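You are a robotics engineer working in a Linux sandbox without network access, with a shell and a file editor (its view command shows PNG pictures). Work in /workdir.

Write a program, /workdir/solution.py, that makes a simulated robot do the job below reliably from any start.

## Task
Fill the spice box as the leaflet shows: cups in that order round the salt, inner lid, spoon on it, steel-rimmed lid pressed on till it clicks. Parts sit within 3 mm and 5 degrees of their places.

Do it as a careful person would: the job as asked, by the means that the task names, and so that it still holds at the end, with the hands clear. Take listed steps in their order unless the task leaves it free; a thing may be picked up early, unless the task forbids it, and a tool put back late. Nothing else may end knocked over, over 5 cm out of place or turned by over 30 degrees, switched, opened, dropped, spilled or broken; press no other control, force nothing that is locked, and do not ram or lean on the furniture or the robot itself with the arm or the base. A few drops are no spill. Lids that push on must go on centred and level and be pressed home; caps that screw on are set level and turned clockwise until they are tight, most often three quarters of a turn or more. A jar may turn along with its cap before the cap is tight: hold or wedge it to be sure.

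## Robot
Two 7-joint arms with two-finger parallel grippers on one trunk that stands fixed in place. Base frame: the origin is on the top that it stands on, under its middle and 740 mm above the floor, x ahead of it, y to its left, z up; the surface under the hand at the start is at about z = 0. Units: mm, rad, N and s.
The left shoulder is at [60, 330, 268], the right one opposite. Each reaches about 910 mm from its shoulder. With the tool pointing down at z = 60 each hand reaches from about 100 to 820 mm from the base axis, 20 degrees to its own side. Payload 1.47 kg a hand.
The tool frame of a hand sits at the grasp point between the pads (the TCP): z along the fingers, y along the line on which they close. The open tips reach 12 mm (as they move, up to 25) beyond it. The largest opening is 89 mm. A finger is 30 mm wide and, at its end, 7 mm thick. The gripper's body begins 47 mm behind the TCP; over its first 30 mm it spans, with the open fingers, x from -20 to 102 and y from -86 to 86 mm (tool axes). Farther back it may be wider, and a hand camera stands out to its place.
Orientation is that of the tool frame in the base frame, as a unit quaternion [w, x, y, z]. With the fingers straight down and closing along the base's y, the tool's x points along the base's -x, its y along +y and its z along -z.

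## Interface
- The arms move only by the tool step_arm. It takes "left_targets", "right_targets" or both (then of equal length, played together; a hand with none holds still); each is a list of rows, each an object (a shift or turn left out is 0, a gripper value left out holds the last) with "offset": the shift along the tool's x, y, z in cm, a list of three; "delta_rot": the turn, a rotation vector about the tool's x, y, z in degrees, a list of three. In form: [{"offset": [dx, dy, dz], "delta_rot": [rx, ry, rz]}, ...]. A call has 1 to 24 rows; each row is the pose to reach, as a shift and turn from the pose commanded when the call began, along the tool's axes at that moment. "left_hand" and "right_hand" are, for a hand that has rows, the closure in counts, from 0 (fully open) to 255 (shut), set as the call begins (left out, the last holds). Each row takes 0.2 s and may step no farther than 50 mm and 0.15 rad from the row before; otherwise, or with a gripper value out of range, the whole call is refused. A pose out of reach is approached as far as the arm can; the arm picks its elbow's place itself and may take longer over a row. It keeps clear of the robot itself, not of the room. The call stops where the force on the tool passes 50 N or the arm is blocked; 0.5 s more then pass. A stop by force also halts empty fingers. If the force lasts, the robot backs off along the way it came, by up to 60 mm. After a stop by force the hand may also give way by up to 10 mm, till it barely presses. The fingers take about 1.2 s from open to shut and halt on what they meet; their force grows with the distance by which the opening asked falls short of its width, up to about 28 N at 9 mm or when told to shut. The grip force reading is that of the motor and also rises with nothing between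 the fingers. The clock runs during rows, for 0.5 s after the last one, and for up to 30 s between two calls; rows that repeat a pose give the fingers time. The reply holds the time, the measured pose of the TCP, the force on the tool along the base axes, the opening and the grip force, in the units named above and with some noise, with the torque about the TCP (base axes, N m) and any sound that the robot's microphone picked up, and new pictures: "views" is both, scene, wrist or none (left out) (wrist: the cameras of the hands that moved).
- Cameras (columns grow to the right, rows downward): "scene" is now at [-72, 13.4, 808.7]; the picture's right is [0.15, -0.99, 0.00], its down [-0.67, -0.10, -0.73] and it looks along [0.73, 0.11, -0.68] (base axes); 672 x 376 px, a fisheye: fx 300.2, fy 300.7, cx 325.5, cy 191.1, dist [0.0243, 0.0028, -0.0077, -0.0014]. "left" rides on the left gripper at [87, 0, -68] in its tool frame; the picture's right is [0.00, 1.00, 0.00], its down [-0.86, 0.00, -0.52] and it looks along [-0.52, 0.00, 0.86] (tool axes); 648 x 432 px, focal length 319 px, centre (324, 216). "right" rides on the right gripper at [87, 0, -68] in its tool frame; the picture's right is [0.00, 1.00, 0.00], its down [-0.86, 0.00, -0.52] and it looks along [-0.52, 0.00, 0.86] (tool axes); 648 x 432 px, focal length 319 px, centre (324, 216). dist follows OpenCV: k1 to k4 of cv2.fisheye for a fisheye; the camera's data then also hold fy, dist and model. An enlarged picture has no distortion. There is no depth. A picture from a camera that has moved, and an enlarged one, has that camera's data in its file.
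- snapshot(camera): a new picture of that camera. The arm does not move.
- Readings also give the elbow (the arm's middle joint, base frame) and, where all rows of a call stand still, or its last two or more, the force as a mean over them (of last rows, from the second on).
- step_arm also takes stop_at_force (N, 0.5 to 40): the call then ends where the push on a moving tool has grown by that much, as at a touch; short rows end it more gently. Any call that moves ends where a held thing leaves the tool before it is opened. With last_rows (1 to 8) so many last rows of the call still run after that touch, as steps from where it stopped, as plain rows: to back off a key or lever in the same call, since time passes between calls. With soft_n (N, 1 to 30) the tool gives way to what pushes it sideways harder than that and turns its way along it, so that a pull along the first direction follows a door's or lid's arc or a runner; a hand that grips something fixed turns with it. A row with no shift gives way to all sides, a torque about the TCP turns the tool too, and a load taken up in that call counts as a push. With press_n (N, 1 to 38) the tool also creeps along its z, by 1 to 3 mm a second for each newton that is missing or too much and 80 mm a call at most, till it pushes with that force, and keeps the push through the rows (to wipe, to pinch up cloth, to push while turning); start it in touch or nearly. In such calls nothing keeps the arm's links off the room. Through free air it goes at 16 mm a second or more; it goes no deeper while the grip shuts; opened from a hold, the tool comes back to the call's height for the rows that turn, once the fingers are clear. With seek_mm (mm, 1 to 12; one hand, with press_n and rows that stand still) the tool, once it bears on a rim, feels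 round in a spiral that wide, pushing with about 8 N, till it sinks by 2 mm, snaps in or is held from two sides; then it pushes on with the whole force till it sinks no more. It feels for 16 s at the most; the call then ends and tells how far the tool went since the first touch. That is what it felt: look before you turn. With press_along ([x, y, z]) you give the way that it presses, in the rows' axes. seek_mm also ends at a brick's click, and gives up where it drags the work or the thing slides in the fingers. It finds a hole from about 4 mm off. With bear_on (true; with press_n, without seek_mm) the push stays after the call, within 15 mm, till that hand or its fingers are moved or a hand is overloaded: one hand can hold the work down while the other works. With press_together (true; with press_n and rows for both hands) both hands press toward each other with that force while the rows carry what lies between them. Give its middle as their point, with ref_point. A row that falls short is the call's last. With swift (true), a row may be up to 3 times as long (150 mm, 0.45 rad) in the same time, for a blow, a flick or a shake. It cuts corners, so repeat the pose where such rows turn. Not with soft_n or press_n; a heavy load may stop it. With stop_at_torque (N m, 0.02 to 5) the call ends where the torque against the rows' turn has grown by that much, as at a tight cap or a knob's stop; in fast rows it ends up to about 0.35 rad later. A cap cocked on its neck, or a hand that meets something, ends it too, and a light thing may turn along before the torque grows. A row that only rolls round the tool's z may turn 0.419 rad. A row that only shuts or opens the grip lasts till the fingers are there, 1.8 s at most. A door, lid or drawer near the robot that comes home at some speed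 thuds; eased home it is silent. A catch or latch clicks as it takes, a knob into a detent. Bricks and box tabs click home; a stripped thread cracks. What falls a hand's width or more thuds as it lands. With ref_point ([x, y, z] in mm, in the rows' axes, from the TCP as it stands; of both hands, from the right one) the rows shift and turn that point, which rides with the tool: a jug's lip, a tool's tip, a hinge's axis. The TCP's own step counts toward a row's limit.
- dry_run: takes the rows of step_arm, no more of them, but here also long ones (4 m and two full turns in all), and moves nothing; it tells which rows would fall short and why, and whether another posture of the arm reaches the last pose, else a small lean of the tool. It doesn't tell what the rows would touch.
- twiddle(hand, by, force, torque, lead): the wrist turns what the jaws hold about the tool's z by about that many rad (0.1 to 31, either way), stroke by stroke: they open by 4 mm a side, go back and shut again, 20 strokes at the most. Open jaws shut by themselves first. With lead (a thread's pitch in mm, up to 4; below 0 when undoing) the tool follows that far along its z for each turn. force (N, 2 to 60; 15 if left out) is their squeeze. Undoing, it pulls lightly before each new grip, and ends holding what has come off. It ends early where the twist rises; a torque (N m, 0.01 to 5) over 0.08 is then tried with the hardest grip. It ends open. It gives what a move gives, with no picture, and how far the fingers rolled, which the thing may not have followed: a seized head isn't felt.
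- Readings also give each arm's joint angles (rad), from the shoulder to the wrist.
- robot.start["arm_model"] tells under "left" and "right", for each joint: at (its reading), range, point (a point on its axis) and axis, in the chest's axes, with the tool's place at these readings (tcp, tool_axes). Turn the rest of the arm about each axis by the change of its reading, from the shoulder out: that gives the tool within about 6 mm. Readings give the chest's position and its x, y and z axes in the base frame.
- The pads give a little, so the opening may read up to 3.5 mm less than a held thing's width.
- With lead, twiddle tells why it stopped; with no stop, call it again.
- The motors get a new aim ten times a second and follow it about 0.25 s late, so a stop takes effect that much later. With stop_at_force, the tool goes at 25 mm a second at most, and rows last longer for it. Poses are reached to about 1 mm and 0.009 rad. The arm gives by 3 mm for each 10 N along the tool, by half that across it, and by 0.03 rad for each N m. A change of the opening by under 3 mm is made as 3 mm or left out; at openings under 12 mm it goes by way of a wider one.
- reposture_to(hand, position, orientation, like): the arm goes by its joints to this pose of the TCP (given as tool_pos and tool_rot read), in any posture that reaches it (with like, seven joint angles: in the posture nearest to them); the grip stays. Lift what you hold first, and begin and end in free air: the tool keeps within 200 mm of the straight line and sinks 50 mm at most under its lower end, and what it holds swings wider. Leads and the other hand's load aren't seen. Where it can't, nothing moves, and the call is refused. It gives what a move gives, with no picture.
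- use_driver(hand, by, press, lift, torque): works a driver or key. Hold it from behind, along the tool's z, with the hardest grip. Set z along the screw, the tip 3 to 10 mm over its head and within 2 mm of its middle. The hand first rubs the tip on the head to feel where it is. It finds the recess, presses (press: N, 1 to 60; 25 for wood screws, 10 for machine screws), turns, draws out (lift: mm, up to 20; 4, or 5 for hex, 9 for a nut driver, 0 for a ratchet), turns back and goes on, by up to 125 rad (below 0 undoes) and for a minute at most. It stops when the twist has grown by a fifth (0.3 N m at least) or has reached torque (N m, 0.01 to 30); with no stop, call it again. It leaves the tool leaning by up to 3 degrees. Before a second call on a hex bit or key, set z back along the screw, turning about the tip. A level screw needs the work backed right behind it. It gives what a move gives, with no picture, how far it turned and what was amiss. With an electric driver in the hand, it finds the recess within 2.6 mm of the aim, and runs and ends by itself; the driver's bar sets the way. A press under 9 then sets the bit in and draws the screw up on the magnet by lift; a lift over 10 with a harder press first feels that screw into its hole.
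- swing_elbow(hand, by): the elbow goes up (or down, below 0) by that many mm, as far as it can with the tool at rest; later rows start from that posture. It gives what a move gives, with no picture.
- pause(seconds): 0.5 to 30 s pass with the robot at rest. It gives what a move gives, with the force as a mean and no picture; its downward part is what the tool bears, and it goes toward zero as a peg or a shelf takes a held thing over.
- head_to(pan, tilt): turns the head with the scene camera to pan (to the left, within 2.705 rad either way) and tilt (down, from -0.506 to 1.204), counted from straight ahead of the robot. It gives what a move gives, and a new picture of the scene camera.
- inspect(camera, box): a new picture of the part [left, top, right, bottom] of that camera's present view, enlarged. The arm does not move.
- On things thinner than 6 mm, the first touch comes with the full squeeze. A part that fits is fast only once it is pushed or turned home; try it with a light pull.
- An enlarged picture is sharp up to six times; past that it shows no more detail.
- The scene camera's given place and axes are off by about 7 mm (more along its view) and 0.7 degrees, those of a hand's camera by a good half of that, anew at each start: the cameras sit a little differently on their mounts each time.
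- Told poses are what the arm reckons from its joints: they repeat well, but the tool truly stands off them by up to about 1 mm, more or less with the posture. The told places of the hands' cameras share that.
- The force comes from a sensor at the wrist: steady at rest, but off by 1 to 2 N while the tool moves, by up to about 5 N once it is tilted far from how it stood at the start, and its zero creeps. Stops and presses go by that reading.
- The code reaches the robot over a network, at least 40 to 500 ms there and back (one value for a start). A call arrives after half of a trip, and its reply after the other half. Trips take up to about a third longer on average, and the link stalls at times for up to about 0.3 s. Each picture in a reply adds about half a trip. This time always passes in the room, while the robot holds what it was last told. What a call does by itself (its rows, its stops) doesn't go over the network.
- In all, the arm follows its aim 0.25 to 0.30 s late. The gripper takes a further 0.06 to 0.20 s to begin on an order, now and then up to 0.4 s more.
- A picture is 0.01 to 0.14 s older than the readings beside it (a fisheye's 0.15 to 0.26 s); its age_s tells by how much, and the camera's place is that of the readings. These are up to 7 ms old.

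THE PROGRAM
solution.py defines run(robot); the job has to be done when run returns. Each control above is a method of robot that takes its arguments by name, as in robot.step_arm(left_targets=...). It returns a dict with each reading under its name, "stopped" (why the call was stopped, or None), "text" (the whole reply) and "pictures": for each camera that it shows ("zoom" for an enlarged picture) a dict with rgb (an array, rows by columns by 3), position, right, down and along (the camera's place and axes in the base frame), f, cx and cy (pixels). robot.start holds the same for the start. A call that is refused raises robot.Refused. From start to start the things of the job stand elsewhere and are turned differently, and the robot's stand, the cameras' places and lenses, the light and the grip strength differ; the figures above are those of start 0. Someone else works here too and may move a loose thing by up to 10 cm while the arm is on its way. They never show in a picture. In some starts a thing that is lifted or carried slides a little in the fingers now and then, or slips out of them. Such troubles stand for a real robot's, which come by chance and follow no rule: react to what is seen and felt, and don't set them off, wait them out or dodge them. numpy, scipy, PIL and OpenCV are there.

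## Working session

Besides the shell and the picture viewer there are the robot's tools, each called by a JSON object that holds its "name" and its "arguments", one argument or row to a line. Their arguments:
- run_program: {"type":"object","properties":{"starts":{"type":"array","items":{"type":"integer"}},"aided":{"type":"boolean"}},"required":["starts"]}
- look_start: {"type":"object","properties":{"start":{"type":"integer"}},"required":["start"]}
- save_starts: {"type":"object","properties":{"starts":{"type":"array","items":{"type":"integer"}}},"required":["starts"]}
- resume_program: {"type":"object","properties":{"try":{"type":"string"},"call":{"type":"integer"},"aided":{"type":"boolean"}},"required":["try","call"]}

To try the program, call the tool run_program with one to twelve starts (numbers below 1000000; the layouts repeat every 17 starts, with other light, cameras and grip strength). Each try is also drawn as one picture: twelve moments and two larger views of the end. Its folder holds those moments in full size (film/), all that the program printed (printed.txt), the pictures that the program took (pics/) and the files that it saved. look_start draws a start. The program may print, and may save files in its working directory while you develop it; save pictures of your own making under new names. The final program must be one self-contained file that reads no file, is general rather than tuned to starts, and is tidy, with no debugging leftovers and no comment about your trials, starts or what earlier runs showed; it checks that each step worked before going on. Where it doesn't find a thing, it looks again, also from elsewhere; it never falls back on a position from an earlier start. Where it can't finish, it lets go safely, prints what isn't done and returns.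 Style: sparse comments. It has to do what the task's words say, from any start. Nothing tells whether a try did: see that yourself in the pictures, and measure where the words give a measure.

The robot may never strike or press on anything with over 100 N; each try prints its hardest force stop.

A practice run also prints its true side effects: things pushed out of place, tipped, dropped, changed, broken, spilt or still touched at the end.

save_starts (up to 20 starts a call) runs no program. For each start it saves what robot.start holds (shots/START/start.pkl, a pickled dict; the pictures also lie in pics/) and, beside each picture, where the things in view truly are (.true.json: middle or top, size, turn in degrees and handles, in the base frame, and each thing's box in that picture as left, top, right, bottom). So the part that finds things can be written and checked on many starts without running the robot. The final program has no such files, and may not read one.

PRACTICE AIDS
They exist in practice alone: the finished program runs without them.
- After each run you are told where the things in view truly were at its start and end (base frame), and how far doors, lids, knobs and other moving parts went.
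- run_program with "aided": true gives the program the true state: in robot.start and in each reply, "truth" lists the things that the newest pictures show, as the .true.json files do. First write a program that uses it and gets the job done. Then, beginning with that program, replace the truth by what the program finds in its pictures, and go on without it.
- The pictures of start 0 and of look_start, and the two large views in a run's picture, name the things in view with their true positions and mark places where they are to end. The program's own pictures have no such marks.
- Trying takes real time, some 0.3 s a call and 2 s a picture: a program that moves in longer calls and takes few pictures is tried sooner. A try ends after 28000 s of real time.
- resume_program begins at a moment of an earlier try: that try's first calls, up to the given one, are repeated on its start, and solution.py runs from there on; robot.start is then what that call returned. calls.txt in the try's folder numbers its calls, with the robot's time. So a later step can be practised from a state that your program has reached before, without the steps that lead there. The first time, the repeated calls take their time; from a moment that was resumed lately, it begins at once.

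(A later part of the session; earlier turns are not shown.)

```bash
cd /workdir && ls && cat src/a_head.py src/b_arm.py
```

```text
base.py
boxfit.pkl
dev.py
fitbox.py
m.py
mount0.pkl
mount1.pkl
mount11.pkl
mount12.pkl
mount13.pkl
mount15.pkl
mount16.pkl
mount2.pkl
mount3.pkl
mount33.pkl
mount4.pkl
mount50.pkl
mount6.pkl
mount7.pkl
mount9.pkl
pics
runs
shots
solution.py
src
start0
t1.py
tab.py
test_k.py
util.py
v.png
"""Fill the spice box: nine cups, inner lid, spoon, outer lid. Lengths in mm, angles in degrees."""
import cv2
import numpy as np
from scipy.ndimage import gaussian_filter, gaussian_filter1d, map_coordinates, maximum_filter
from scipy.optimize import least_squares, linear_sum_assignment
from scipy.spatial.transform import Rotation

UP = np.array([0.0, 0.0, 1.0])
TABLE_MIDDLE, TABLE_HALF = np.array([370.0, 0.0]), np.array([340.0, 720.0])
LEVELS = (-12, -6, 0, 6, 12)  # apparent heights before a camera is calibrated
CAMERA, CAMERA_PITCH = np.array([87.0, 0.0, -68.0]), 31.1

# The parts' sizes; heights count from a part's own foot.
BOARD = 12.0
BOX_RADIUS, BOX_INSIDE, BOX_HEIGHT, TRAY, SEAT = 102.9, 99.7, 50.0, 18.0, 2.0
WELL_RING, WELL_RADIUS = 67.5, 20.8
CUP_HEIGHT, FILL_DEPTH, RIM_HALF = 34.0, 7.0, 0.55


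class Trouble(Exception):
    """A step did not work out."""


def unit(v):
    return v / np.maximum(np.linalg.norm(v, axis=-1, keepdims=True), 1e-12)


def heading(angle):
    a = np.radians(angle)
    return np.stack([np.cos(a), np.sin(a), 0 * a], -1)


def bearing(v):
    return np.degrees(np.arctan2(v[..., 1], v[..., 0]))


def wrap(angle, period=360.0):
    return (angle + period / 2) % period - period / 2


def turn(vector):
    return Rotation.from_rotvec(vector, degrees=True).as_matrix()


def turn_of(rot):
    return Rotation.from_matrix(rot).as_rotvec(degrees=True)


def between(a, b):
    return np.degrees(np.arccos(np.clip(np.sum(unit(a) * unit(b), -1), -1, 1)))


def flat(v):
    return np.linalg.norm(np.asarray(v)[..., :2], axis=-1)


def tool_frame(side, pitch=0.0):
    """Fingers down and the camera toward `side`; a positive pitch lifts the camera's side."""
    x = heading(side)
    return np.column_stack([x, np.cross(-UP, x), -UP]) @ turn([0, pitch, 0])


def rim_radius(big):
    return 21.1 + 6.0 * big


# ---------------------------------------------------------------- arms

def tip_reach(opening):
    return np.interp(opening, [0, 19, 32, 44, 54, 63, 76, 89], [24.8, 25.4, 25.0, 23.8, 22.4, 20.7, 17.2, 12.4])


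class Kinematics:
    def __init__(self, model, chest, chest_axes):
        rot = np.array(chest_axes).T
        self.points = np.array(model['point']) @ rot.T + chest
        self.axes = unit(np.array(model['axis']) @ rot.T)
        self.tcp = rot @ model['tcp'] + chest
        self.rot = rot @ np.array(model['tool_axes']).T
        self.at = np.array(model['at'])
        self.low, self.high = np.array(model['range']).T
        self.shoulder = self.points[0]
        self.skew = np.cross(np.eye(3)[None], self.axes[:, None])

    def forward(self, q):
        """Joint places, joint axes and tool poses for a batch of postures."""
        rot, shift = np.tile(np.eye(3), (len(q), 1, 1)), np.zeros((len(q), 3))
        points, axes = [], []
        for i, k in enumerate(self.skew):
            points.append(rot @ self.points[i] + shift)
            axes.append(rot @ self.axes[i])
            a = (q[:, i] - self.at[i])[:, None, None]
            rot = rot @ (np.eye(3) + np.sin(a) * k + (1 - np.cos(a)) * (k @ k))
            shift = points[-1] - rot @ self.points[i]
        return np.stack(points, 1), np.stack(axes, 1), rot @ self.tcp + shift, rot @ self.rot

    def solve(self, pos, rot, q, rounds=30):
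        """Postures near q that reach the poses, and which of them do."""
        q = q.copy()
        low, high = self.low + 0.06, self.high - 0.06
        for i in range(rounds):
            points, axes, tcp, now = self.forward(q)
            spin = Rotation.from_matrix(rot @ now.transpose(0, 2, 1)).as_rotvec()
            error = np.concatenate([(pos - tcp) / 300, spin], 1)
            size = np.linalg.norm(error, axis=1)
            if size.max() < 0.002:
                break
            jac = np.concatenate([np.cross(axes, tcp[:, None] - points) / 300, axes], 2)
            room = np.minimum(q - low, high - q)
            weighted = jac * np.clip(room / 0.4, 0.03, 1)[..., None]
            gram = jac.transpose(0, 2, 1) @ weighted + 5e-4 * np.eye(6)
            error /= np.maximum(1, size / 0.5)[:, None]
            q = np.clip(q + (weighted @ np.linalg.solve(gram, error[..., None]))[..., 0], low, high)
        return q, size < 0.004

    def postures(self, pos, rot, flipped=False):
        """Elbow-up postures for a batch of poses; the flipped wrist works close to the arm's own foot."""
        sense = np.sign(self.axes[0, 2])
        wrist = pos - 240 * rot[:, :, 2] - self.shoulder
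        q = np.tile([0, -0.3, 0, 2.7, 2.7, -0.8, 0] if flipped else [0, -0.2, 0, 2.1, 0, 1.1, 0], (len(pos), 1))
        q[:, 0] = sense * np.radians(bearing(wrist))
        roll = sense * np.radians(bearing(wrist) - bearing(rot[:, :, 0]))
        q[:, 4] *= np.where(roll < 0, -1, 1)
        q[:, 6] = np.clip(roll - q[:, 4], -2.8, 2.8)
        return self.solve(pos, rot, q)

    def strain(self, q):
        room = np.minimum(q - self.low, self.high - q)
        return (np.clip(1 - room / 0.5, 0, 1) ** 2).sum(1) + np.clip(-q[:, 1] - 0.8, 0, 2) + 0.15 * abs(q[:, 4])

    def links(self, q):
        """Balls (x, y, z, radius) along the column, upper arm, forearm, wrist and hand."""
        points, _, tcp, rot = self.forward(q)
        foot = points[:, 0] * [1, 1, 0]
        chain = [(foot, points[:, 0], 5, 56), (points[:, 0], points[:, 3], 4, 62), (points[:, 3], points[:, 5], 5, 54),
                 (points[:, 6] - 90 * rot[:, :, 2], tcp - 80 * rot[:, :, 2], 4, 50)]
        balls = [np.c_[a + (b - a) * t, np.full(len(q), r)] for a, b, n, r in chain for t in np.linspace(0, 1, n)]
        for ball in ([82, 0, -70, 30], [0, 55, -55, 26], [0, -55, -55, 26], [0, 0, -10, 30]):
            balls.append(np.c_[tcp + rot @ ball[:3], np.full(len(q), ball[3])])
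        return np.stack(balls, 1)
```

```bash
cd /workdir && cat src/c_view.py src/d_things.py && cat dev.py t1.py util.py m.py
```

```text
# ---------------------------------------------------------------- pictures

def ring(centre, radius, axis=UP, count=48):
    """Points of a circle and their outward directions."""
    u = unit(np.cross(axis, [0.6, 0.8, 0] if abs(axis[2]) > 0.5 else UP))
    a = np.linspace(0, 2 * np.pi, count, endpoint=False)[:, None]
    out = np.cos(a) * u + np.sin(a) * np.cross(axis, u)
    return centre + radius * out, out


def circle(centre, radius, axis=UP, count=48):
    """A curve: points and tangents, side by side."""
    points, out = ring(centre, radius, axis, count)
    return np.hstack([points, np.cross(axis, out)])


def segment(a, b, count):
    return np.hstack([np.linspace(a, b, count + 2)[1:-1], np.tile(unit(b - a), (count, 1))])


def sample(image, uv, order=1):
    if image.ndim == 3:
        return np.stack([sample(image[..., c], uv, order) for c in range(image.shape[2])], -1)
    return map_coordinates(image, [uv[..., 1], uv[..., 0]], order=order, mode='constant')


def edge_field(image, blur):
    """Direction of the local edges as a doubled angle, of length near 1 wherever there is an edge."""
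    image = cv2.GaussianBlur(np.sqrt(image + 4), (0, 0), blur)
    gy, gx = np.gradient(image, axis=(0, 1))
    parts = np.dstack([(gx * gx - gy * gy).sum(2), (2 * gx * gy).sum(2), (gx * gx + gy * gy).sum(2)])
    parts = cv2.GaussianBlur(parts, (0, 0), blur)
    return parts[..., :2] / (parts[..., 2:] + 0.03 / blur ** 2)


class View:
    """A hand camera's picture; `mount` is the hand's running estimate of its camera's mounting error."""

    def __init__(self, picture, mount, solids=()):
        self.rgb = picture['rgb'].astype(np.float32)
        self.smooth = cv2.GaussianBlur(self.rgb, (0, 0), 0.7)
        self.size = np.array(self.rgb.shape[1::-1])
        self.f = picture['f']
        self.middle = np.array([picture['cx'], picture['cy']]) - 0.5
        self.told = np.array(picture['position'], float)
        self.told_axes = np.column_stack([picture[k] for k in ('right', 'down', 'along')])
        self.mount = mount
        self.clear = np.zeros(self.rgb.shape[:2], np.uint8)
        self.clear[2:-2, 2:-2] = 1
        for solid in solids:
            self.hide(solid)

    @property
    def eye(self):
        return self.told + self.told_axes @ self.mount[:3]

    @property
    def axes(self):
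        return self.told_axes @ turn(self.mount[3:])

    def project(self, points):
        d = (points - self.eye) @ self.axes
        return self.middle + self.f * d[..., :2] / np.maximum(d[..., 2:], 1)

    def ray(self, uv):
        uv = (np.asarray(uv) - self.middle) / self.f
        return np.concatenate([uv, np.ones_like(uv[..., :1])], -1) @ self.axes.T

    def onto(self, points, z):
        """Where the lines of sight through the points meet the level z."""
        d = points - self.eye
        return self.eye + d * (z - self.eye[2]) / d[..., 2:]

    def scale(self, point):
        return self.f / ((point - self.eye) @ self.axes[:, 2])

    def hide(self, solid):
        solid = solid[(solid - self.eye) @ self.axes[:, 2] > 15]
        if len(solid) > 2:
            cv2.fillConvexPoly(self.clear, cv2.convexHull(self.project(solid).astype(np.int32)), 0)

    def shows(self, points):
        return sample(self.clear, self.project(points), 0) > 0

    def across(self, curve):
        """A curve's pixels and the unit normals there (outward for a circle that faces the camera)."""
        uv = self.project(curve[:, :3])
        along = unit(self.project(curve[:, :3] + 0.1 * curve[:, 3:]) - uv)
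        return uv, along[:, ::-1] * [-1, 1]


class Plan:
    """A view redrawn as a map at the level z, rows along y and columns along x."""

    def __init__(self, view, z, middle, half, cell, blur=1.0):
        self.view, self.z, self.cell = view, z, cell
        self.origin = np.asarray(middle)[:2] - half
        size = (2 * np.broadcast_to(half, 2) / cell).astype(int) + 1
        self.grid = self.place(np.stack(np.meshgrid(*map(np.arange, size)), -1))
        uv = view.project(self.grid).astype(np.float32)
        shrink = abs(view.scale(np.r_[middle[:2], z])) * cell
        image = cv2.GaussianBlur(view.rgb, (0, 0), min(0.4 * shrink, 6)) if shrink > 1.5 else view.rgb
        self.rgb = cv2.remap(image, uv, None, cv2.INTER_LINEAR, borderMode=cv2.BORDER_REPLICATE)
        self.clear = cv2.remap(view.clear, uv, None, cv2.INTER_NEAREST).astype(np.float32)
        self.field = edge_field(self.rgb, blur) * self.clear[..., None]

    def place(self, index):
        xy = self.origin + np.asarray(index) * self.cell
        return np.concatenate([xy, np.full_like(xy[..., :1], self.z, float)], -1)

    def match(self, curve, anchor, least=0.7):
        """How well the curve follows edges when its anchor is moved to each cell."""
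        at = self.view.onto(curve[:, :3], self.z)[:, :2]
        along = unit(self.view.onto(curve[:, :3] + 0.1 * curve[:, 3:], self.z)[:, :2] - at)
        index = np.rint((at - anchor[:2]) / self.cell).astype(int)
        reach = min(abs(index).max(), 400)
        index = np.clip(index, -reach, reach) + reach
        kernel = np.zeros((2 * reach + 1, 2 * reach + 1, 3), np.float32)
        weights = np.c_[along[:, 1] ** 2 - along[:, 0] ** 2, -2 * along.prod(1), np.ones(len(at))]
        np.add.at(kernel, (index[:, 1], index[:, 0]), weights / len(at))
        c, s, seen = (cv2.filter2D(layer, -1, kernel[..., k], borderType=cv2.BORDER_CONSTANT)
                      for k, layer in enumerate((self.field[..., 0], self.field[..., 1], self.clear)))
        return (c + s) / np.maximum(seen, least)

    def mean(self, layer, radius):
        n = int(radius / self.cell)
        disc = (np.hypot(*np.mgrid[-n:n + 1, -n:n + 1]) <= n + 0.3).astype(np.float32)
        seen = cv2.filter2D(self.clear, -1, disc, borderType=cv2.BORDER_CONSTANT)
        total = cv2.filter2D((layer * self.clear).astype(np.float32), -1, disc, borderType=cv2.BORDER_CONSTANT)
        return total / np.maximum(seen, 0.5 * disc.sum())

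    def best(self, score):
        row, column = np.unravel_index(score.argmax(), score.shape)
        return score[row, column], self.grid[row, column]

    def peaks(self, score, least, apart):
        top = (score >= maximum_filter(score, int(2 * apart / self.cell) + 1)) & (score > least)
        return self.grid[top][np.argsort(-score[top])]


def find_edges(view, curve, kind, reach):
    """Searches `reach` mm to both sides of a curve.

    kind 0: any step; -1 or 1: darker or brighter outward; between 0 and 1: a pale line of that half width."""
    uv, normal = view.across(curve)
    scale = view.scale(curve[:, :3])
    width = np.maximum(reach * scale, 1.6)
    steps = np.linspace(-1, 1, 33)
    offsets = width[:, None] * steps

    def slope(shift):
        at = uv[:, None] + (offsets + shift)[..., None] * normal[:, None]
        gap = np.maximum(0.6, width / 20)[:, None, None] * normal[:, None]
        return np.sqrt(sample(view.smooth, at + gap) + 4) - np.sqrt(sample(view.smooth, at - gap) + 4)

    line = (kind > 0) & (kind < 1)
    half = np.where(line, np.maximum(kind * scale, 0.9), 0)[:, None]
    outer = slope(half)
    response = np.where((kind == 0)[:, None], np.sqrt((outer ** 2).mean(2)), outer.mean(2) * kind[:, None])
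    if line.any():
        response[line] = ((slope(-half) - outer) @ [0.2, 0.35, 0.45])[line]
    response = gaussian_filter1d(response, 0.8, axis=1)
    rows = np.arange(len(uv))
    k = (response * (1 - 0.3 * steps ** 2)).argmax(1)
    inside = (k > 0) & (k < len(steps) - 1)
    k = np.clip(k, 1, len(steps) - 2)
    a, b, c = (response[rows, k + i] for i in (-1, 0, 1))
    offset = (steps[k] + np.clip((a - c) / np.minimum(a - 2 * b + c, -1e-6) / 2, -1, 1) / 16) * width
    return uv + offset[:, None] * normal, normal / scale[:, None], inside & (b > 0.12)


def fit(views, model, start, spread, reaches, prior=None):
    """Moves a model's parameters till its curves lie on the edges in the views.

    model(x, view) gives the curve, the kind of each edge and which points face the camera.
    Returns the parameters and, for each view, which points agree and which were in sight."""
    x = np.array(start, float)
    prior = x.copy() if prior is None else prior
    for reach in reaches:
        found = []
        for view in views:
            curve, kind, facing = model(x, view)
            sight = facing & view.shows(curve[:, :3])
            uv, normal, good = find_edges(view, curve, np.broadcast_to(kind, len(curve)), reach)
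            found.append((uv, normal, good & sight, sight))

        def gaps(y):
            return [((view.project(model(y, view)[0][:, :3]) - uv) * normal).sum(1) * good
                    for view, (uv, normal, good, _) in zip(views, found)]

        noise = max(0.15, reach / 6)
        for _ in range(4):
            now = np.concatenate(gaps(x))
            jac = np.array([np.concatenate(gaps(x + 0.01 * e)) - now for e in np.eye(len(x))]).T / 0.01
            weighted = jac.T / (noise ** 2 + now ** 2) / 4
            stiff = 1 / np.square(spread)
            x = x - np.linalg.solve(weighted @ jac + np.diag(stiff), weighted @ now + stiff * (x - prior))
    slack = [np.maximum(0.45, 0.7 * np.linalg.norm(normal, axis=1)) for _, normal, _, _ in found]
    return x, [((abs(gap) < s) & f[2], f[3]) for gap, s, f in zip(gaps(x), slack, found)]


def agreement(support, part=slice(None), least=0.35):
    agree, sight = (np.concatenate([s[k][part] for s in support]) for k in (0, 1))
    return agree.sum() / max(sight.sum(), least * len(sight))


# ---------------------------------------------------------------- the box

def wells(box):
    """Middles of the eight wells of the ring and of the salt's, at the tray's level; box is x, y, foot, turn."""
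    out = heading(box[3] + 45 * np.arange(8))
    return np.r_[WELL_RING * out, [[0, 0, 0]]] + box[:3] + TRAY * UP


def box_curves(box, view, filled=()):
    """The rim's far side, the edges of the empty wells and the rims of the cups in the others."""
    eye, top = view.eye, box[:3] + BOX_HEIGHT * UP
    rim = circle(top, BOX_RADIUS, count=144)
    far = np.sum(unit(rim[:, :3] - eye) * unit(rim[:, :3] - top), 1) > 0.08
    curves, kinds = [rim], [np.zeros(144)]
    tops = wells(box) + (SEAT + CUP_HEIGHT - TRAY) * UP
    for k, well in enumerate(wells(box)):
        big = k == 8
        curves.append(circle(tops[k], rim_radius(big), count=32) if k in filled
                      else circle(well, WELL_RADIUS + 6 * big, count=32))
        kinds.append(np.full(32, RIM_HALF if k in filled else 0))
    inner = np.vstack(curves[1:])[:, :3]
    open_to_sky = flat(view.onto(inner, top[2]) - top) < BOX_RADIUS - 3
    for k in filled:
        behind = flat(view.onto(inner, tops[k, 2]) - tops[k]) < rim_radius(k == 8) + 2
        open_to_sky &= ~behind | (np.arange(len(inner)) // 32 == k)
    return np.vstack(curves), np.concatenate(kinds), np.r_[far, open_to_sky]


def fit_box(views, box, filled=(), reach=2.5, lift=0.3):
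    reaches = [r for r in (7, 5, 3.5, 2.5) if r <= reach] + [1.5, 1.0]
    box, support = fit(views, lambda x, view: box_curves(x, view, filled), box, [20, 20, lift, 10], reaches)
    return box, min(agreement(support, slice(144), 0.2), agreement(support, slice(144, None), 0.2))


def find_box(view, filled=(), near=None, levels=(0,)):
    """The box in a view, as (quality, box). `near` is a former box: the search and the turn keep close to it."""
    middle, half = (TABLE_MIDDLE, TABLE_HALF) if near is None else (near[:2], 240)
    places = []
    for level in levels:
        plan = Plan(view, BOARD + BOX_HEIGHT + level, middle, half, 2.0)
        anchor = np.r_[middle, plan.z]
        score = plan.match(circle(anchor, BOX_RADIUS, count=240), anchor, 0.5)
        score *= np.minimum(1, 2 * plan.mean(plan.rgb.min(2) > 0.62 * plan.rgb.max(2), 90))
        places.append(plan.best(score) + (BOARD + level,))
    value, at, foot = max(places, key=lambda p: p[0])
    if value < 0.2:
        return 0.0, None
    tray = Plan(view, foot + TRAY, at, 125, 1.0, 1.3)
    guesses = []
    for angle in np.arange(-22.5, 22.5, 2.5) + (0 if near is None else near[3]):
        curve, _, facing = box_curves(np.r_[at[:2], foot, angle], view, filled)
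        value, place = tray.best(tray.match(curve[facing], at, 0.4) * (flat(tray.grid - at) < 7))
        guesses.append((value, np.r_[place[:2], foot, angle]))
    guess = max(guesses, key=lambda g: g[0])[1]
    return fit_box([view], guess, filled, 3.5, 3.0 if len(levels) > 1 else 0.5)[::-1]


def calibrate(views, box):
    """Fits a camera's mounting error to several views of the empty box; gives (quality, box)."""
    mount = views[0].mount
    found = [find_box(view, near=box, levels=LEVELS) for view in views]
    marks = [(view, view.project(wells(b))) for view, (quality, b) in zip(views, found) if quality > 0.5]
    if len(marks) < 3:
        return 0.0, box
    start, spread = np.r_[box[[0, 1, 3]], np.zeros(6)], np.array([50, 50, 20, 4, 4, 6, 0.4, 0.4, 0.4])

    def unpack(x):
        mount[:] = x[3:]
        return np.r_[x[:2], BOARD, x[2]]

    def misfit(x):
        places = wells(unpack(x))
        return np.concatenate([(view.project(places) - uv).ravel() / 2 for view, uv in marks] + [(x - start) / spread])

    x = least_squares(misfit, start).x
    x, support = fit([view for view, _ in marks], lambda x, view: box_curves(unpack(x), view), x, spread / 3,
                     [2.5, 1.5, 1.0, 1.0], start)
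    return min(agreement([s]) for s in support), unpack(x)
import glob,pickle,time,sys
for _f in sorted(glob.glob('/workdir/src/*.py')): exec(compile(open(_f).read(),_f,'exec'))
np.set_printoptions(precision=2,suppress=True,linewidth=170)
def datasets(sel=None):
    for f in sorted(glob.glob('/workdir/runs/0[01][09]_start*/data.pkl')):
        s=int(f.split('start')[1].split('/')[0])
        if sel is None or s in sel: yield s,pickle.load(open(f,'rb'))
def finger_solids(pos,rot,opening=88.7):
    out=[]
    for s in (1,-1):
        t=tip_reach(opening)
        for pts in ([[x,s*(opening/2+y),z] for x in (-17,17) for y in (-2,15) for z in (t+1,t-42)],
                    [[x,s*y,z] for x in (-15,15) for y,z in ((opening/2-2,t-36),(opening/2+26,t-36),(opening/2+42,-50),(10,-55))]):
            out.append(pos+np.array(pts)@rot.T)
    return out
from dev import *
for s,d in datasets():
    T=d['truth']['round spice box']; 
    M={h:np.zeros(6) for h in ('left','right')}
    t=time.time()
    V=[View(p,M[h],finger_solids(*pose)) for h,pose,p in d['survey']]
    R=[find_box(v,levels=(-8,0,8)) for v in V]
    q,box=max(R,key=lambda r:r[0])
    print(s,np.array([r[0] for r in R]),box-np.r_[T['centre'][:2],12,wrap(T['yaw'],45)],round(time.time()-t,1))
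    for h in M:
        t=time.time()
        C=[View(p,M[h],finger_solids(*pose)) for hh,pose,p in d['calib'] if hh==h]
        q,b=calibrate(C,box)
        print('    ',h,round(q,2),b-np.r_[T['centre'][:2],12,wrap(T['yaw'],45)],M[h],round(time.time()-t,1))
    d['mount']=M; pickle.dump(M,open(f'mount{s}.pkl','wb'))
import cv2,json,numpy as np
def load(f):
    j=json.load(open(f[:-3]+'json'))
    p={k:(np.array(v) if isinstance(v,list) else v) for k,v in j.items()}
    p['rgb']=cv2.imread(f)[...,::-1].copy(); return p
def proj(pic,P):
    d=np.asarray(P,float)-pic['position']
    z=d@pic['along']
    return np.stack([pic['cx']+pic['f']*(d@pic['right'])/z, pic['cy']+pic['f']*(d@pic['down'])/z],-1)
def plane(pic,o,u,v,ur,vr,S,grid=10):
    a,b=np.meshgrid(np.arange(ur[0],ur[1],1/S),np.arange(vr[0],vr[1],1/S))
    q=proj(pic,np.array(o)+a[...,None]*np.array(u)+b[...,None]*np.array(v)).astype('f4')
    im=cv2.remap(pic['rgb'][...,::-1],q[...,0],q[...,1],cv2.INTER_CUBIC)
    im=(255*(im/255.)**0.6).astype('u1')
    if grid:
        for t in range(int(np.ceil(ur[0]/grid))*grid,int(ur[1])+1,grid):
            for s in range(int(np.ceil(vr[0]/grid))*grid,int(vr[1])+1,grid):
                cv2.circle(im,(int((t-ur[0])*S),int((s-vr[0])*S)),1,(0,255,255),-1)
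            cv2.putText(im,str(t),(int((t-ur[0])*S)-5,10),0,.35,(0,255,255))
        for s in range(int(np.ceil(vr[0]/grid))*grid,int(vr[1])+1,grid): cv2.putText(im,str(s),(0,int((s-vr[0])*S)+3),0,.35,(0,255,255))
    return im
import cv2, numpy as np, sys
def montage(ims, cols, size=None):
    if size: ims=[cv2.resize(i,size,interpolation=cv2.INTER_AREA if size[0]<i.shape[1] else cv2.INTER_CUBIC) for i in ims]
    h,w=ims[0].shape[:2]
    rows=(len(ims)+cols-1)//cols
    M=np.zeros((rows*h,cols*w,3),np.uint8)
    for k,i in enumerate(ims): M[k//cols*h:k//cols*h+h,k%cols*w:k%cols*w+w]=i
    return M
if __name__=='__main__':
    out,cols,w=sys.argv[1],int(sys.argv[2]),int(sys.argv[3])
    ims=[cv2.imread(f) for f in sys.argv[4:]]
    h=int(ims[0].shape[0]*w/ims[0].shape[1])
    ims=[cv2.resize(i,(w,h),interpolation=cv2.INTER_AREA) for i in ims]
    for i,f in zip(ims,sys.argv[4:]): cv2.putText(i,f.split('/')[-1][:-4][:14],(3,12),0,0.4,(0,255,255),1)
    cv2.imwrite(out,montage(ims,cols))
```

```bash
cd /workdir && cat solution.py && cat base.py && cat tab.py && ls runs shots
```

```text
import numpy as np, cv2, pickle
from scipy.spatial.transform import Rotation as Rot, Slerp
CAM_P=np.array([87.,0,-68]); 
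def Rz(a): return Rot.from_euler('z',a,degrees=True).as_matrix()
def Rx(a): return Rot.from_euler('x',a,degrees=True).as_matrix()
def Ry(a): return Rot.from_euler('y',a,degrees=True).as_matrix()
DOWN=np.diag([-1.,1,-1])
class Bot:
    def __init__(s,robot):
        s.r=robot; s.last=robot.start; s.log=[]
    def pose(s,h):
        q=s.last[h+'_tool_rot']
        return np.array(s.last[h+'_tool_pos'],float), Rot.from_quat([q[1],q[2],q[3],q[0]]).as_matrix()
    def rows(s,h,p,R,step=45,ang=0.13):
        p0,R0=s.pose(h)
        d=R0.T@(np.array(p,float)-p0); w=Rot.from_matrix(R0.T@R).as_rotvec()
        n=int(max(1,np.ceil(np.linalg.norm(d)/step),np.ceil(np.linalg.norm(w)/ang)))
        return [{'offset':list(map(float,d*k/n/10)),'delta_rot':list(map(float,np.degrees(w)*k/n))} for k in range(1,n+1)]
    def go(s,h,p,R,step=45,**kw):
        while True:
            rows=s.rows(h,p,R,step)
            s.last=s.r.step_arm(**{h+'_targets':rows[:24]},**kw)
            if s.last["stopped"]: break
            if len(rows)<=24: break
        p1,R1=s.pose(h)
        if getattr(s,"v",0): print(h,np.round(p1-p,1))
        return s.last
    def grip(s,h,c,n=1):
        s.last=s.r.step_arm(**{h+'_targets':[{'offset':[0,0,0]}]*n,h+'_hand':int(c)})
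        pass
    def look(s,h,target,dist,yaw,pitch,**kw):
        # pitch: camera axis from straight down (deg), positive forward
        R=Rz(yaw)@Ry(-(pitch-31.1))@DOWN
        al=R@np.array([-0.5168,0,0.8561])
        s.go(h,np.array(target)-al*dist-R@CAM_P,R,**kw)
    def zoom(s,h,c,k,tag=''):
        W,H=(672,376) if h=='scene' else (648,432)
        w=W/k/2;hh=H/k/2
        r=s.r.inspect(camera=h,box=[int(c[0]-w),int(c[1]-hh),int(c[0]+w),int(c[1]+hh)])
        z=r['pictures']['zoom']; print('zoom',tag,z['f'],z['cx'],z['cy'],z['rgb'].shape, list(r.keys())[:8])
        return z
def proj(pic,P):
    d=np.asarray(P,float)-pic['position']
    z=d@pic['along']
    return np.stack([pic['cx']+pic['f']*(d@pic['right'])/z, pic['cy']+pic['f']*(d@pic['down'])/z],-1)
def sproj(pic,P):
    d=np.asarray(P,float)-pic['position']
    x,y,z=d@pic['right'],d@pic['down'],d@pic['along']
    r=np.hypot(x,y); t=np.arctan2(r,z); k=pic['dist']
    td=t*(1+k[0]*t**2+k[1]*t**4+k[2]*t**6+k[3]*t**8)
    return np.stack([pic['cx']+pic['f']*td*x/r, pic['cy']+pic['fy']*td*y/r],-1)
def szoom(b,P,half=40):
    pic=b.scene; c=sproj(pic,P)
    r=b.r.inspect(camera='scene',box=[int(c[0]-half),int(c[1]-half),int(c[0]+half),int(c[1]+half)])
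    return r['pictures']['zoom']
def head(b,P):
    pan=np.arctan2(P[1],P[0]+150); tilt=np.arctan2(800-P[2],np.hypot(P[0]+80,P[1]))
    b.last=b.r.head_to(pan=float(pan),tilt=float(min(tilt,1.2))); b.scene=b.last['pictures']['scene']
import cv2
import numpy as np
from scipy.ndimage import gaussian_filter, gaussian_filter1d, map_coordinates, maximum_filter
from scipy.optimize import least_squares, linear_sum_assignment
from scipy.spatial.transform import Rotation

UP = np.array([0.0, 0.0, 1.0])


class Trouble(Exception):
    """A step did not work out."""


def unit(v):
    return v / np.maximum(np.linalg.norm(v, axis=-1, keepdims=True), 1e-12)


def heading(angle):
    a = np.radians(angle)
    return np.stack([np.cos(a), np.sin(a), 0 * a], -1)


def bearing(v):
    return np.degrees(np.arctan2(v[..., 1], v[..., 0]))


def wrap(angle, period=360.0):
    return (angle + period / 2) % period - period / 2


def turn(vector):
    return Rotation.from_rotvec(vector, degrees=True).as_matrix()


def turn_of(rot):
    return Rotation.from_matrix(rot).as_rotvec(degrees=True)


def between(a, b):
    return np.degrees(np.arccos(np.clip(np.sum(unit(a) * unit(b), -1), -1, 1)))


def flat(v):
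    return np.linalg.norm(np.asarray(v)[..., :2], axis=-1)


def tool_frame(side, pitch=0.0):
    """Fingers down and the camera toward `side`; a positive pitch lifts the camera's side."""
    x = heading(side)
    return np.column_stack([x, np.cross(-UP, x), -UP]) @ turn([0, pitch, 0])


# ---------------------------------------------------------------- arms

def tip_reach(opening):
    return np.interp(opening, [0, 19, 32, 44, 54, 63, 76, 89], [24.8, 25.4, 25.0, 23.8, 22.4, 20.7, 17.2, 12.4])


class Kinematics:
    def __init__(self, model, chest, chest_axes):
        rot = np.array(chest_axes).T
        self.points = np.array(model['point']) @ rot.T + chest
        self.axes = unit(np.array(model['axis']) @ rot.T)
        self.tcp = rot @ model['tcp'] + chest
        self.rot = rot @ np.array(model['tool_axes']).T
        self.at = np.array(model['at'])
        self.low, self.high = np.array(model['range']).T
        self.shoulder = self.points[0]
        self.skew = np.cross(np.eye(3)[None], self.axes[:, None])

    def forward(self, q):
        """Joint places, joint axes and tool poses for a batch of postures."""
        rot, shift = np.tile(np.eye(3), (len(q), 1, 1)), np.zeros((len(q), 3))
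        points, axes = [], []
        for i, k in enumerate(self.skew):
            points.append(rot @ self.points[i] + shift)
            axes.append(rot @ self.axes[i])
            a = (q[:, i] - self.at[i])[:, None, None]
            rot = rot @ (np.eye(3) + np.sin(a) * k + (1 - np.cos(a)) * (k @ k))
            shift = points[-1] - rot @ self.points[i]
        return np.stack(points, 1), np.stack(axes, 1), rot @ self.tcp + shift, rot @ self.rot

    def solve(self, pos, rot, q, rounds=30):
        """Postures near q that reach the poses, and which of them do."""
        q = q.copy()
        low, high = self.low + 0.06, self.high - 0.06
        for i in range(rounds):
            points, axes, tcp, now = self.forward(q)
            spin = Rotation.from_matrix(rot @ now.transpose(0, 2, 1)).as_rotvec()
            error = np.concatenate([(pos - tcp) / 300, spin], 1)
            size = np.linalg.norm(error, axis=1)
            if size.max() < 0.002:
                break
            jac = np.concatenate([np.cross(axes, tcp[:, None] - points) / 300, axes], 2)
            room = np.minimum(q - low, high - q)
            weighted = jac * np.clip(room / 0.4, 0.03, 1)[..., None]
            gram = jac.transpose(0, 2, 1) @ weighted + 5e-4 * np.eye(6)
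            error /= np.maximum(1, size / 0.5)[:, None]
            q = np.clip(q + (weighted @ np.linalg.solve(gram, error[..., None]))[..., 0], low, high)
        return q, size < 0.004

    def postures(self, pos, rot, flipped=False):
        """Elbow-up postures for a batch of poses; the flipped wrist works close to the arm's own foot."""
        sense = np.sign(self.axes[0, 2])
        wrist = pos - 240 * rot[:, :, 2] - self.shoulder
        q = np.tile([0, -0.3, 0, 2.7, 2.7, -0.8, 0] if flipped else [0, -0.2, 0, 2.1, 0, 1.1, 0], (len(pos), 1))
        q[:, 0] = sense * np.radians(bearing(wrist))
        roll = sense * np.radians(bearing(wrist) - bearing(rot[:, :, 0]))
        q[:, 4] *= np.where(roll < 0, -1, 1)
        q[:, 6] = np.clip(roll - q[:, 4], -2.8, 2.8)
        return self.solve(pos, rot, q)

    def strain(self, q):
        room = np.minimum(q - self.low, self.high - q)
        return (np.clip(1 - room / 0.5, 0, 1) ** 2).sum(1) + np.clip(-q[:, 1] - 0.8, 0, 2) + 0.15 * abs(q[:, 4])

    def links(self, q):
        """Balls (x, y, z, radius) along the column, upper arm, forearm, wrist and hand."""
        points, _, tcp, rot = self.forward(q)
        foot = points[:, 0] * [1, 1, 0]
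        chain = [(foot, points[:, 0], 5, 56), (points[:, 0], points[:, 3], 4, 62), (points[:, 3], points[:, 5], 5, 54),
                 (points[:, 6] - 90 * rot[:, :, 2], tcp - 80 * rot[:, :, 2], 4, 50)]
        balls = [np.c_[a + (b - a) * t, np.full(len(q), r)] for a, b, n, r in chain for t in np.linspace(0, 1, n)]
        for ball in ([82, 0, -70, 30], [0, 55, -55, 26], [0, -55, -55, 26], [0, 0, -10, 30]):
            balls.append(np.c_[tcp + rot @ ball[:3], np.full(len(q), ball[3])])
        return np.stack(balls, 1)
def quat(R):
    q=Rot.from_matrix(R).as_quat(); return [float(q[3]),float(q[0]),float(q[1]),float(q[2])]
def run(robot):
    b=Bot(robot); st=robot.start
    K={h:Kinematics(st['arm_model'][h],np.array(st['chest position']),np.array(st['chest axes'])) for h in ('left','right')}
    T={}
    def note(r):
        for t in r.get('truth',[]): T[t['name']]=t
    note(st)
    def goto(h,p,R):
        p=np.array(p,float)
        q,ok=K[h].postures(p[None],R[None]); assert ok[0]
        b.last=robot.reposture_to(hand=h,position=list(map(float,p)),orientation=quat(R),like=list(map(float,q[0])))
    def snap(h):
        r=robot.snapshot(camera=h); note(r); return r['pictures'][h]
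    def zoom(h,box):
        return robot.inspect(camera=h,box=[int(v) for v in box])['pictures']['zoom']
    for h,s in (('left',1),('right',-1)):
        p,R=b.pose(h)
        if p[2]<320: b.go(h,[p[0],p[1],330],R)
    goto('right',[250,-500,330],tool_frame(-45))
    out=dict(survey=[],cups=[],calib=[],start={k:v for k,v in st.items() if k!='pictures'})
    for h,s in (('left',1),('right',-1)):
        done=set()
        for cam,side in (([350,s*220,480],-s*90),([350,s*340,480],s*90)):
            R=tool_frame(side,31); goto(h,cam-R@CAM_P,R)
            pic=snap(h); out['survey'].append((h,b.pose(h),pic))
            for n,t in list(T.items()):
                u=proj(pic,t['centre'])
                if n not in done and ('cup' in n) and t['centre'][1]*s>0 and 40<u[0]<608 and 25<u[1]<255:
                    done.add(n); out['cups'].append((h,n,zoom(h,[u[0]-54,u[1]-36,u[0]+54,u[1]+36] if u[1]>36 and 54<u[0]<594 else [u[0]-36,u[1]-24,u[0]+36,u[1]+24])))
        c=np.array(T['round spice box']['centre'])*[1,1,0]+[0,0,50]
        az=bearing(c-K[h].shoulder)
        for side,pitch,off in ((az+110,5,0),(az,20,30),(az-110,5,0)):
            R=tool_frame(side,pitch); goto(h,c-260*R@[-0.5168,0,0.8561]-R@CAM_P+off*R[:,0],R)
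            out['calib'].append((h,b.pose(h),snap(h)))
        goto(h,[250,s*500,330],tool_frame(s*45))
    out['truth']=T
    pickle.dump(out,open('data.pkl','wb'))
import numpy as np, cv2, pickle
from scipy.spatial.transform import Rotation as Rot, Slerp
CAM_P=np.array([87.,0,-68]); 
def Rz(a): return Rot.from_euler('z',a,degrees=True).as_matrix()
def Rx(a): return Rot.from_euler('x',a,degrees=True).as_matrix()
def Ry(a): return Rot.from_euler('y',a,degrees=True).as_matrix()
DOWN=np.diag([-1.,1,-1])
class Bot:
    def __init__(s,robot):
        s.r=robot; s.last=robot.start; s.log=[]
    def pose(s,h):
        q=s.last[h+'_tool_rot']
        return np.array(s.last[h+'_tool_pos'],float), Rot.from_quat([q[1],q[2],q[3],q[0]]).as_matrix()
    def rows(s,h,p,R,step=45,ang=0.13):
        p0,R0=s.pose(h)
        d=R0.T@(np.array(p,float)-p0); w=Rot.from_matrix(R0.T@R).as_rotvec()
        n=int(max(1,np.ceil(np.linalg.norm(d)/step),np.ceil(np.linalg.norm(w)/ang)))
        return [{'offset':list(map(float,d*k/n/10)),'delta_rot':list(map(float,np.degrees(w)*k/n))} for k in range(1,n+1)]
    def go(s,h,p,R,step=45,**kw):
        while True:
            rows=s.rows(h,p,R,step)
            s.last=s.r.step_arm(**{h+'_targets':rows[:24]},**kw)
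            if s.last["stopped"]: break
            if len(rows)<=24: break
        p1,R1=s.pose(h)
        if getattr(s,"v",0): print(h,np.round(p1-p,1))
        return s.last
    def grip(s,h,c,n=1):
        s.last=s.r.step_arm(**{h+'_targets':[{'offset':[0,0,0]}]*n,h+'_hand':int(c)})
        pass
    def look(s,h,target,dist,yaw,pitch,**kw):
        # pitch: camera axis from straight down (deg), positive forward
        R=Rz(yaw)@Ry(-(pitch-31.1))@DOWN
        al=R@np.array([-0.5168,0,0.8561])
        s.go(h,np.array(target)-al*dist-R@CAM_P,R,**kw)
    def zoom(s,h,c,k,tag=''):
        W,H=(672,376) if h=='scene' else (648,432)
        w=W/k/2;hh=H/k/2
        r=s.r.inspect(camera=h,box=[int(c[0]-w),int(c[1]-hh),int(c[0]+w),int(c[1]+hh)])
        z=r['pictures']['zoom']; print('zoom',tag,z['f'],z['cx'],z['cy'],z['rgb'].shape, list(r.keys())[:8])
        return z
def proj(pic,P):
    d=np.asarray(P,float)-pic['position']
    z=d@pic['along']
    return np.stack([pic['cx']+pic['f']*(d@pic['right'])/z, pic['cy']+pic['f']*(d@pic['down'])/z],-1)
def sproj(pic,P):
    d=np.asarray(P,float)-pic['position']
    x,y,z=d@pic['right'],d@pic['down'],d@pic['along']
    r=np.hypot(x,y); t=np.arctan2(r,z); k=pic['dist']
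    td=t*(1+k[0]*t**2+k[1]*t**4+k[2]*t**6+k[3]*t**8)
    return np.stack([pic['cx']+pic['f']*td*x/r, pic['cy']+pic['fy']*td*y/r],-1)
def szoom(b,P,half=40):
    pic=b.scene; c=sproj(pic,P)
    r=b.r.inspect(camera='scene',box=[int(c[0]-half),int(c[1]-half),int(c[0]+half),int(c[1]+half)])
    return r['pictures']['zoom']
def head(b,P):
    pan=np.arctan2(P[1],P[0]+150); tilt=np.arctan2(800-P[2],np.hypot(P[0]+80,P[1]))
    b.last=b.r.head_to(pan=float(pan),tilt=float(min(tilt,1.2))); b.scene=b.last['pictures']['scene']
import json,pickle,glob,sys
for s in map(int,sys.argv[1:]):
    T={}
    for c in ['scene','left','right']:
        for t in json.load(open(f'shots/{s}/pics/000_{c}.true.json'))['things']:
            T[t['name']]=t
    st=pickle.load(open(f'shots/{s}/start.pkl','rb'))
    print('==',s,st['left_tool_pos'],st['right_tool_pos'],st['text'].split('\n')[-1], st['pictures']['scene']['position'], st['chest position'] if 'chest position' in st else '')
    for n in sorted(T):
        t=T[n]; print(f"   {n[:14]:14s}",[int(v) for v in t['centre']],int(t['yaw']),t['tilt'] or '', [int(v) for v in t['size']] if s<2 else '', {k:v for k,v in t.items() if k not in ('name','centre','size','yaw','tilt','foot_top_z','box')} or '')
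runs:
002_start1
003_start0
004_start0
005_start0
006_start0
007_start5
008_start0
009_start13
009_start15
009_start16
010_start0
010_start1
010_start11
010_start12
010_start2
010_start3
010_start33
010_start4
010_start50
010_start6
010_start7
010_start9

shots:
0
1
10
11
12
13
14
15
16
2
3
4
5
6
7
8
9
```

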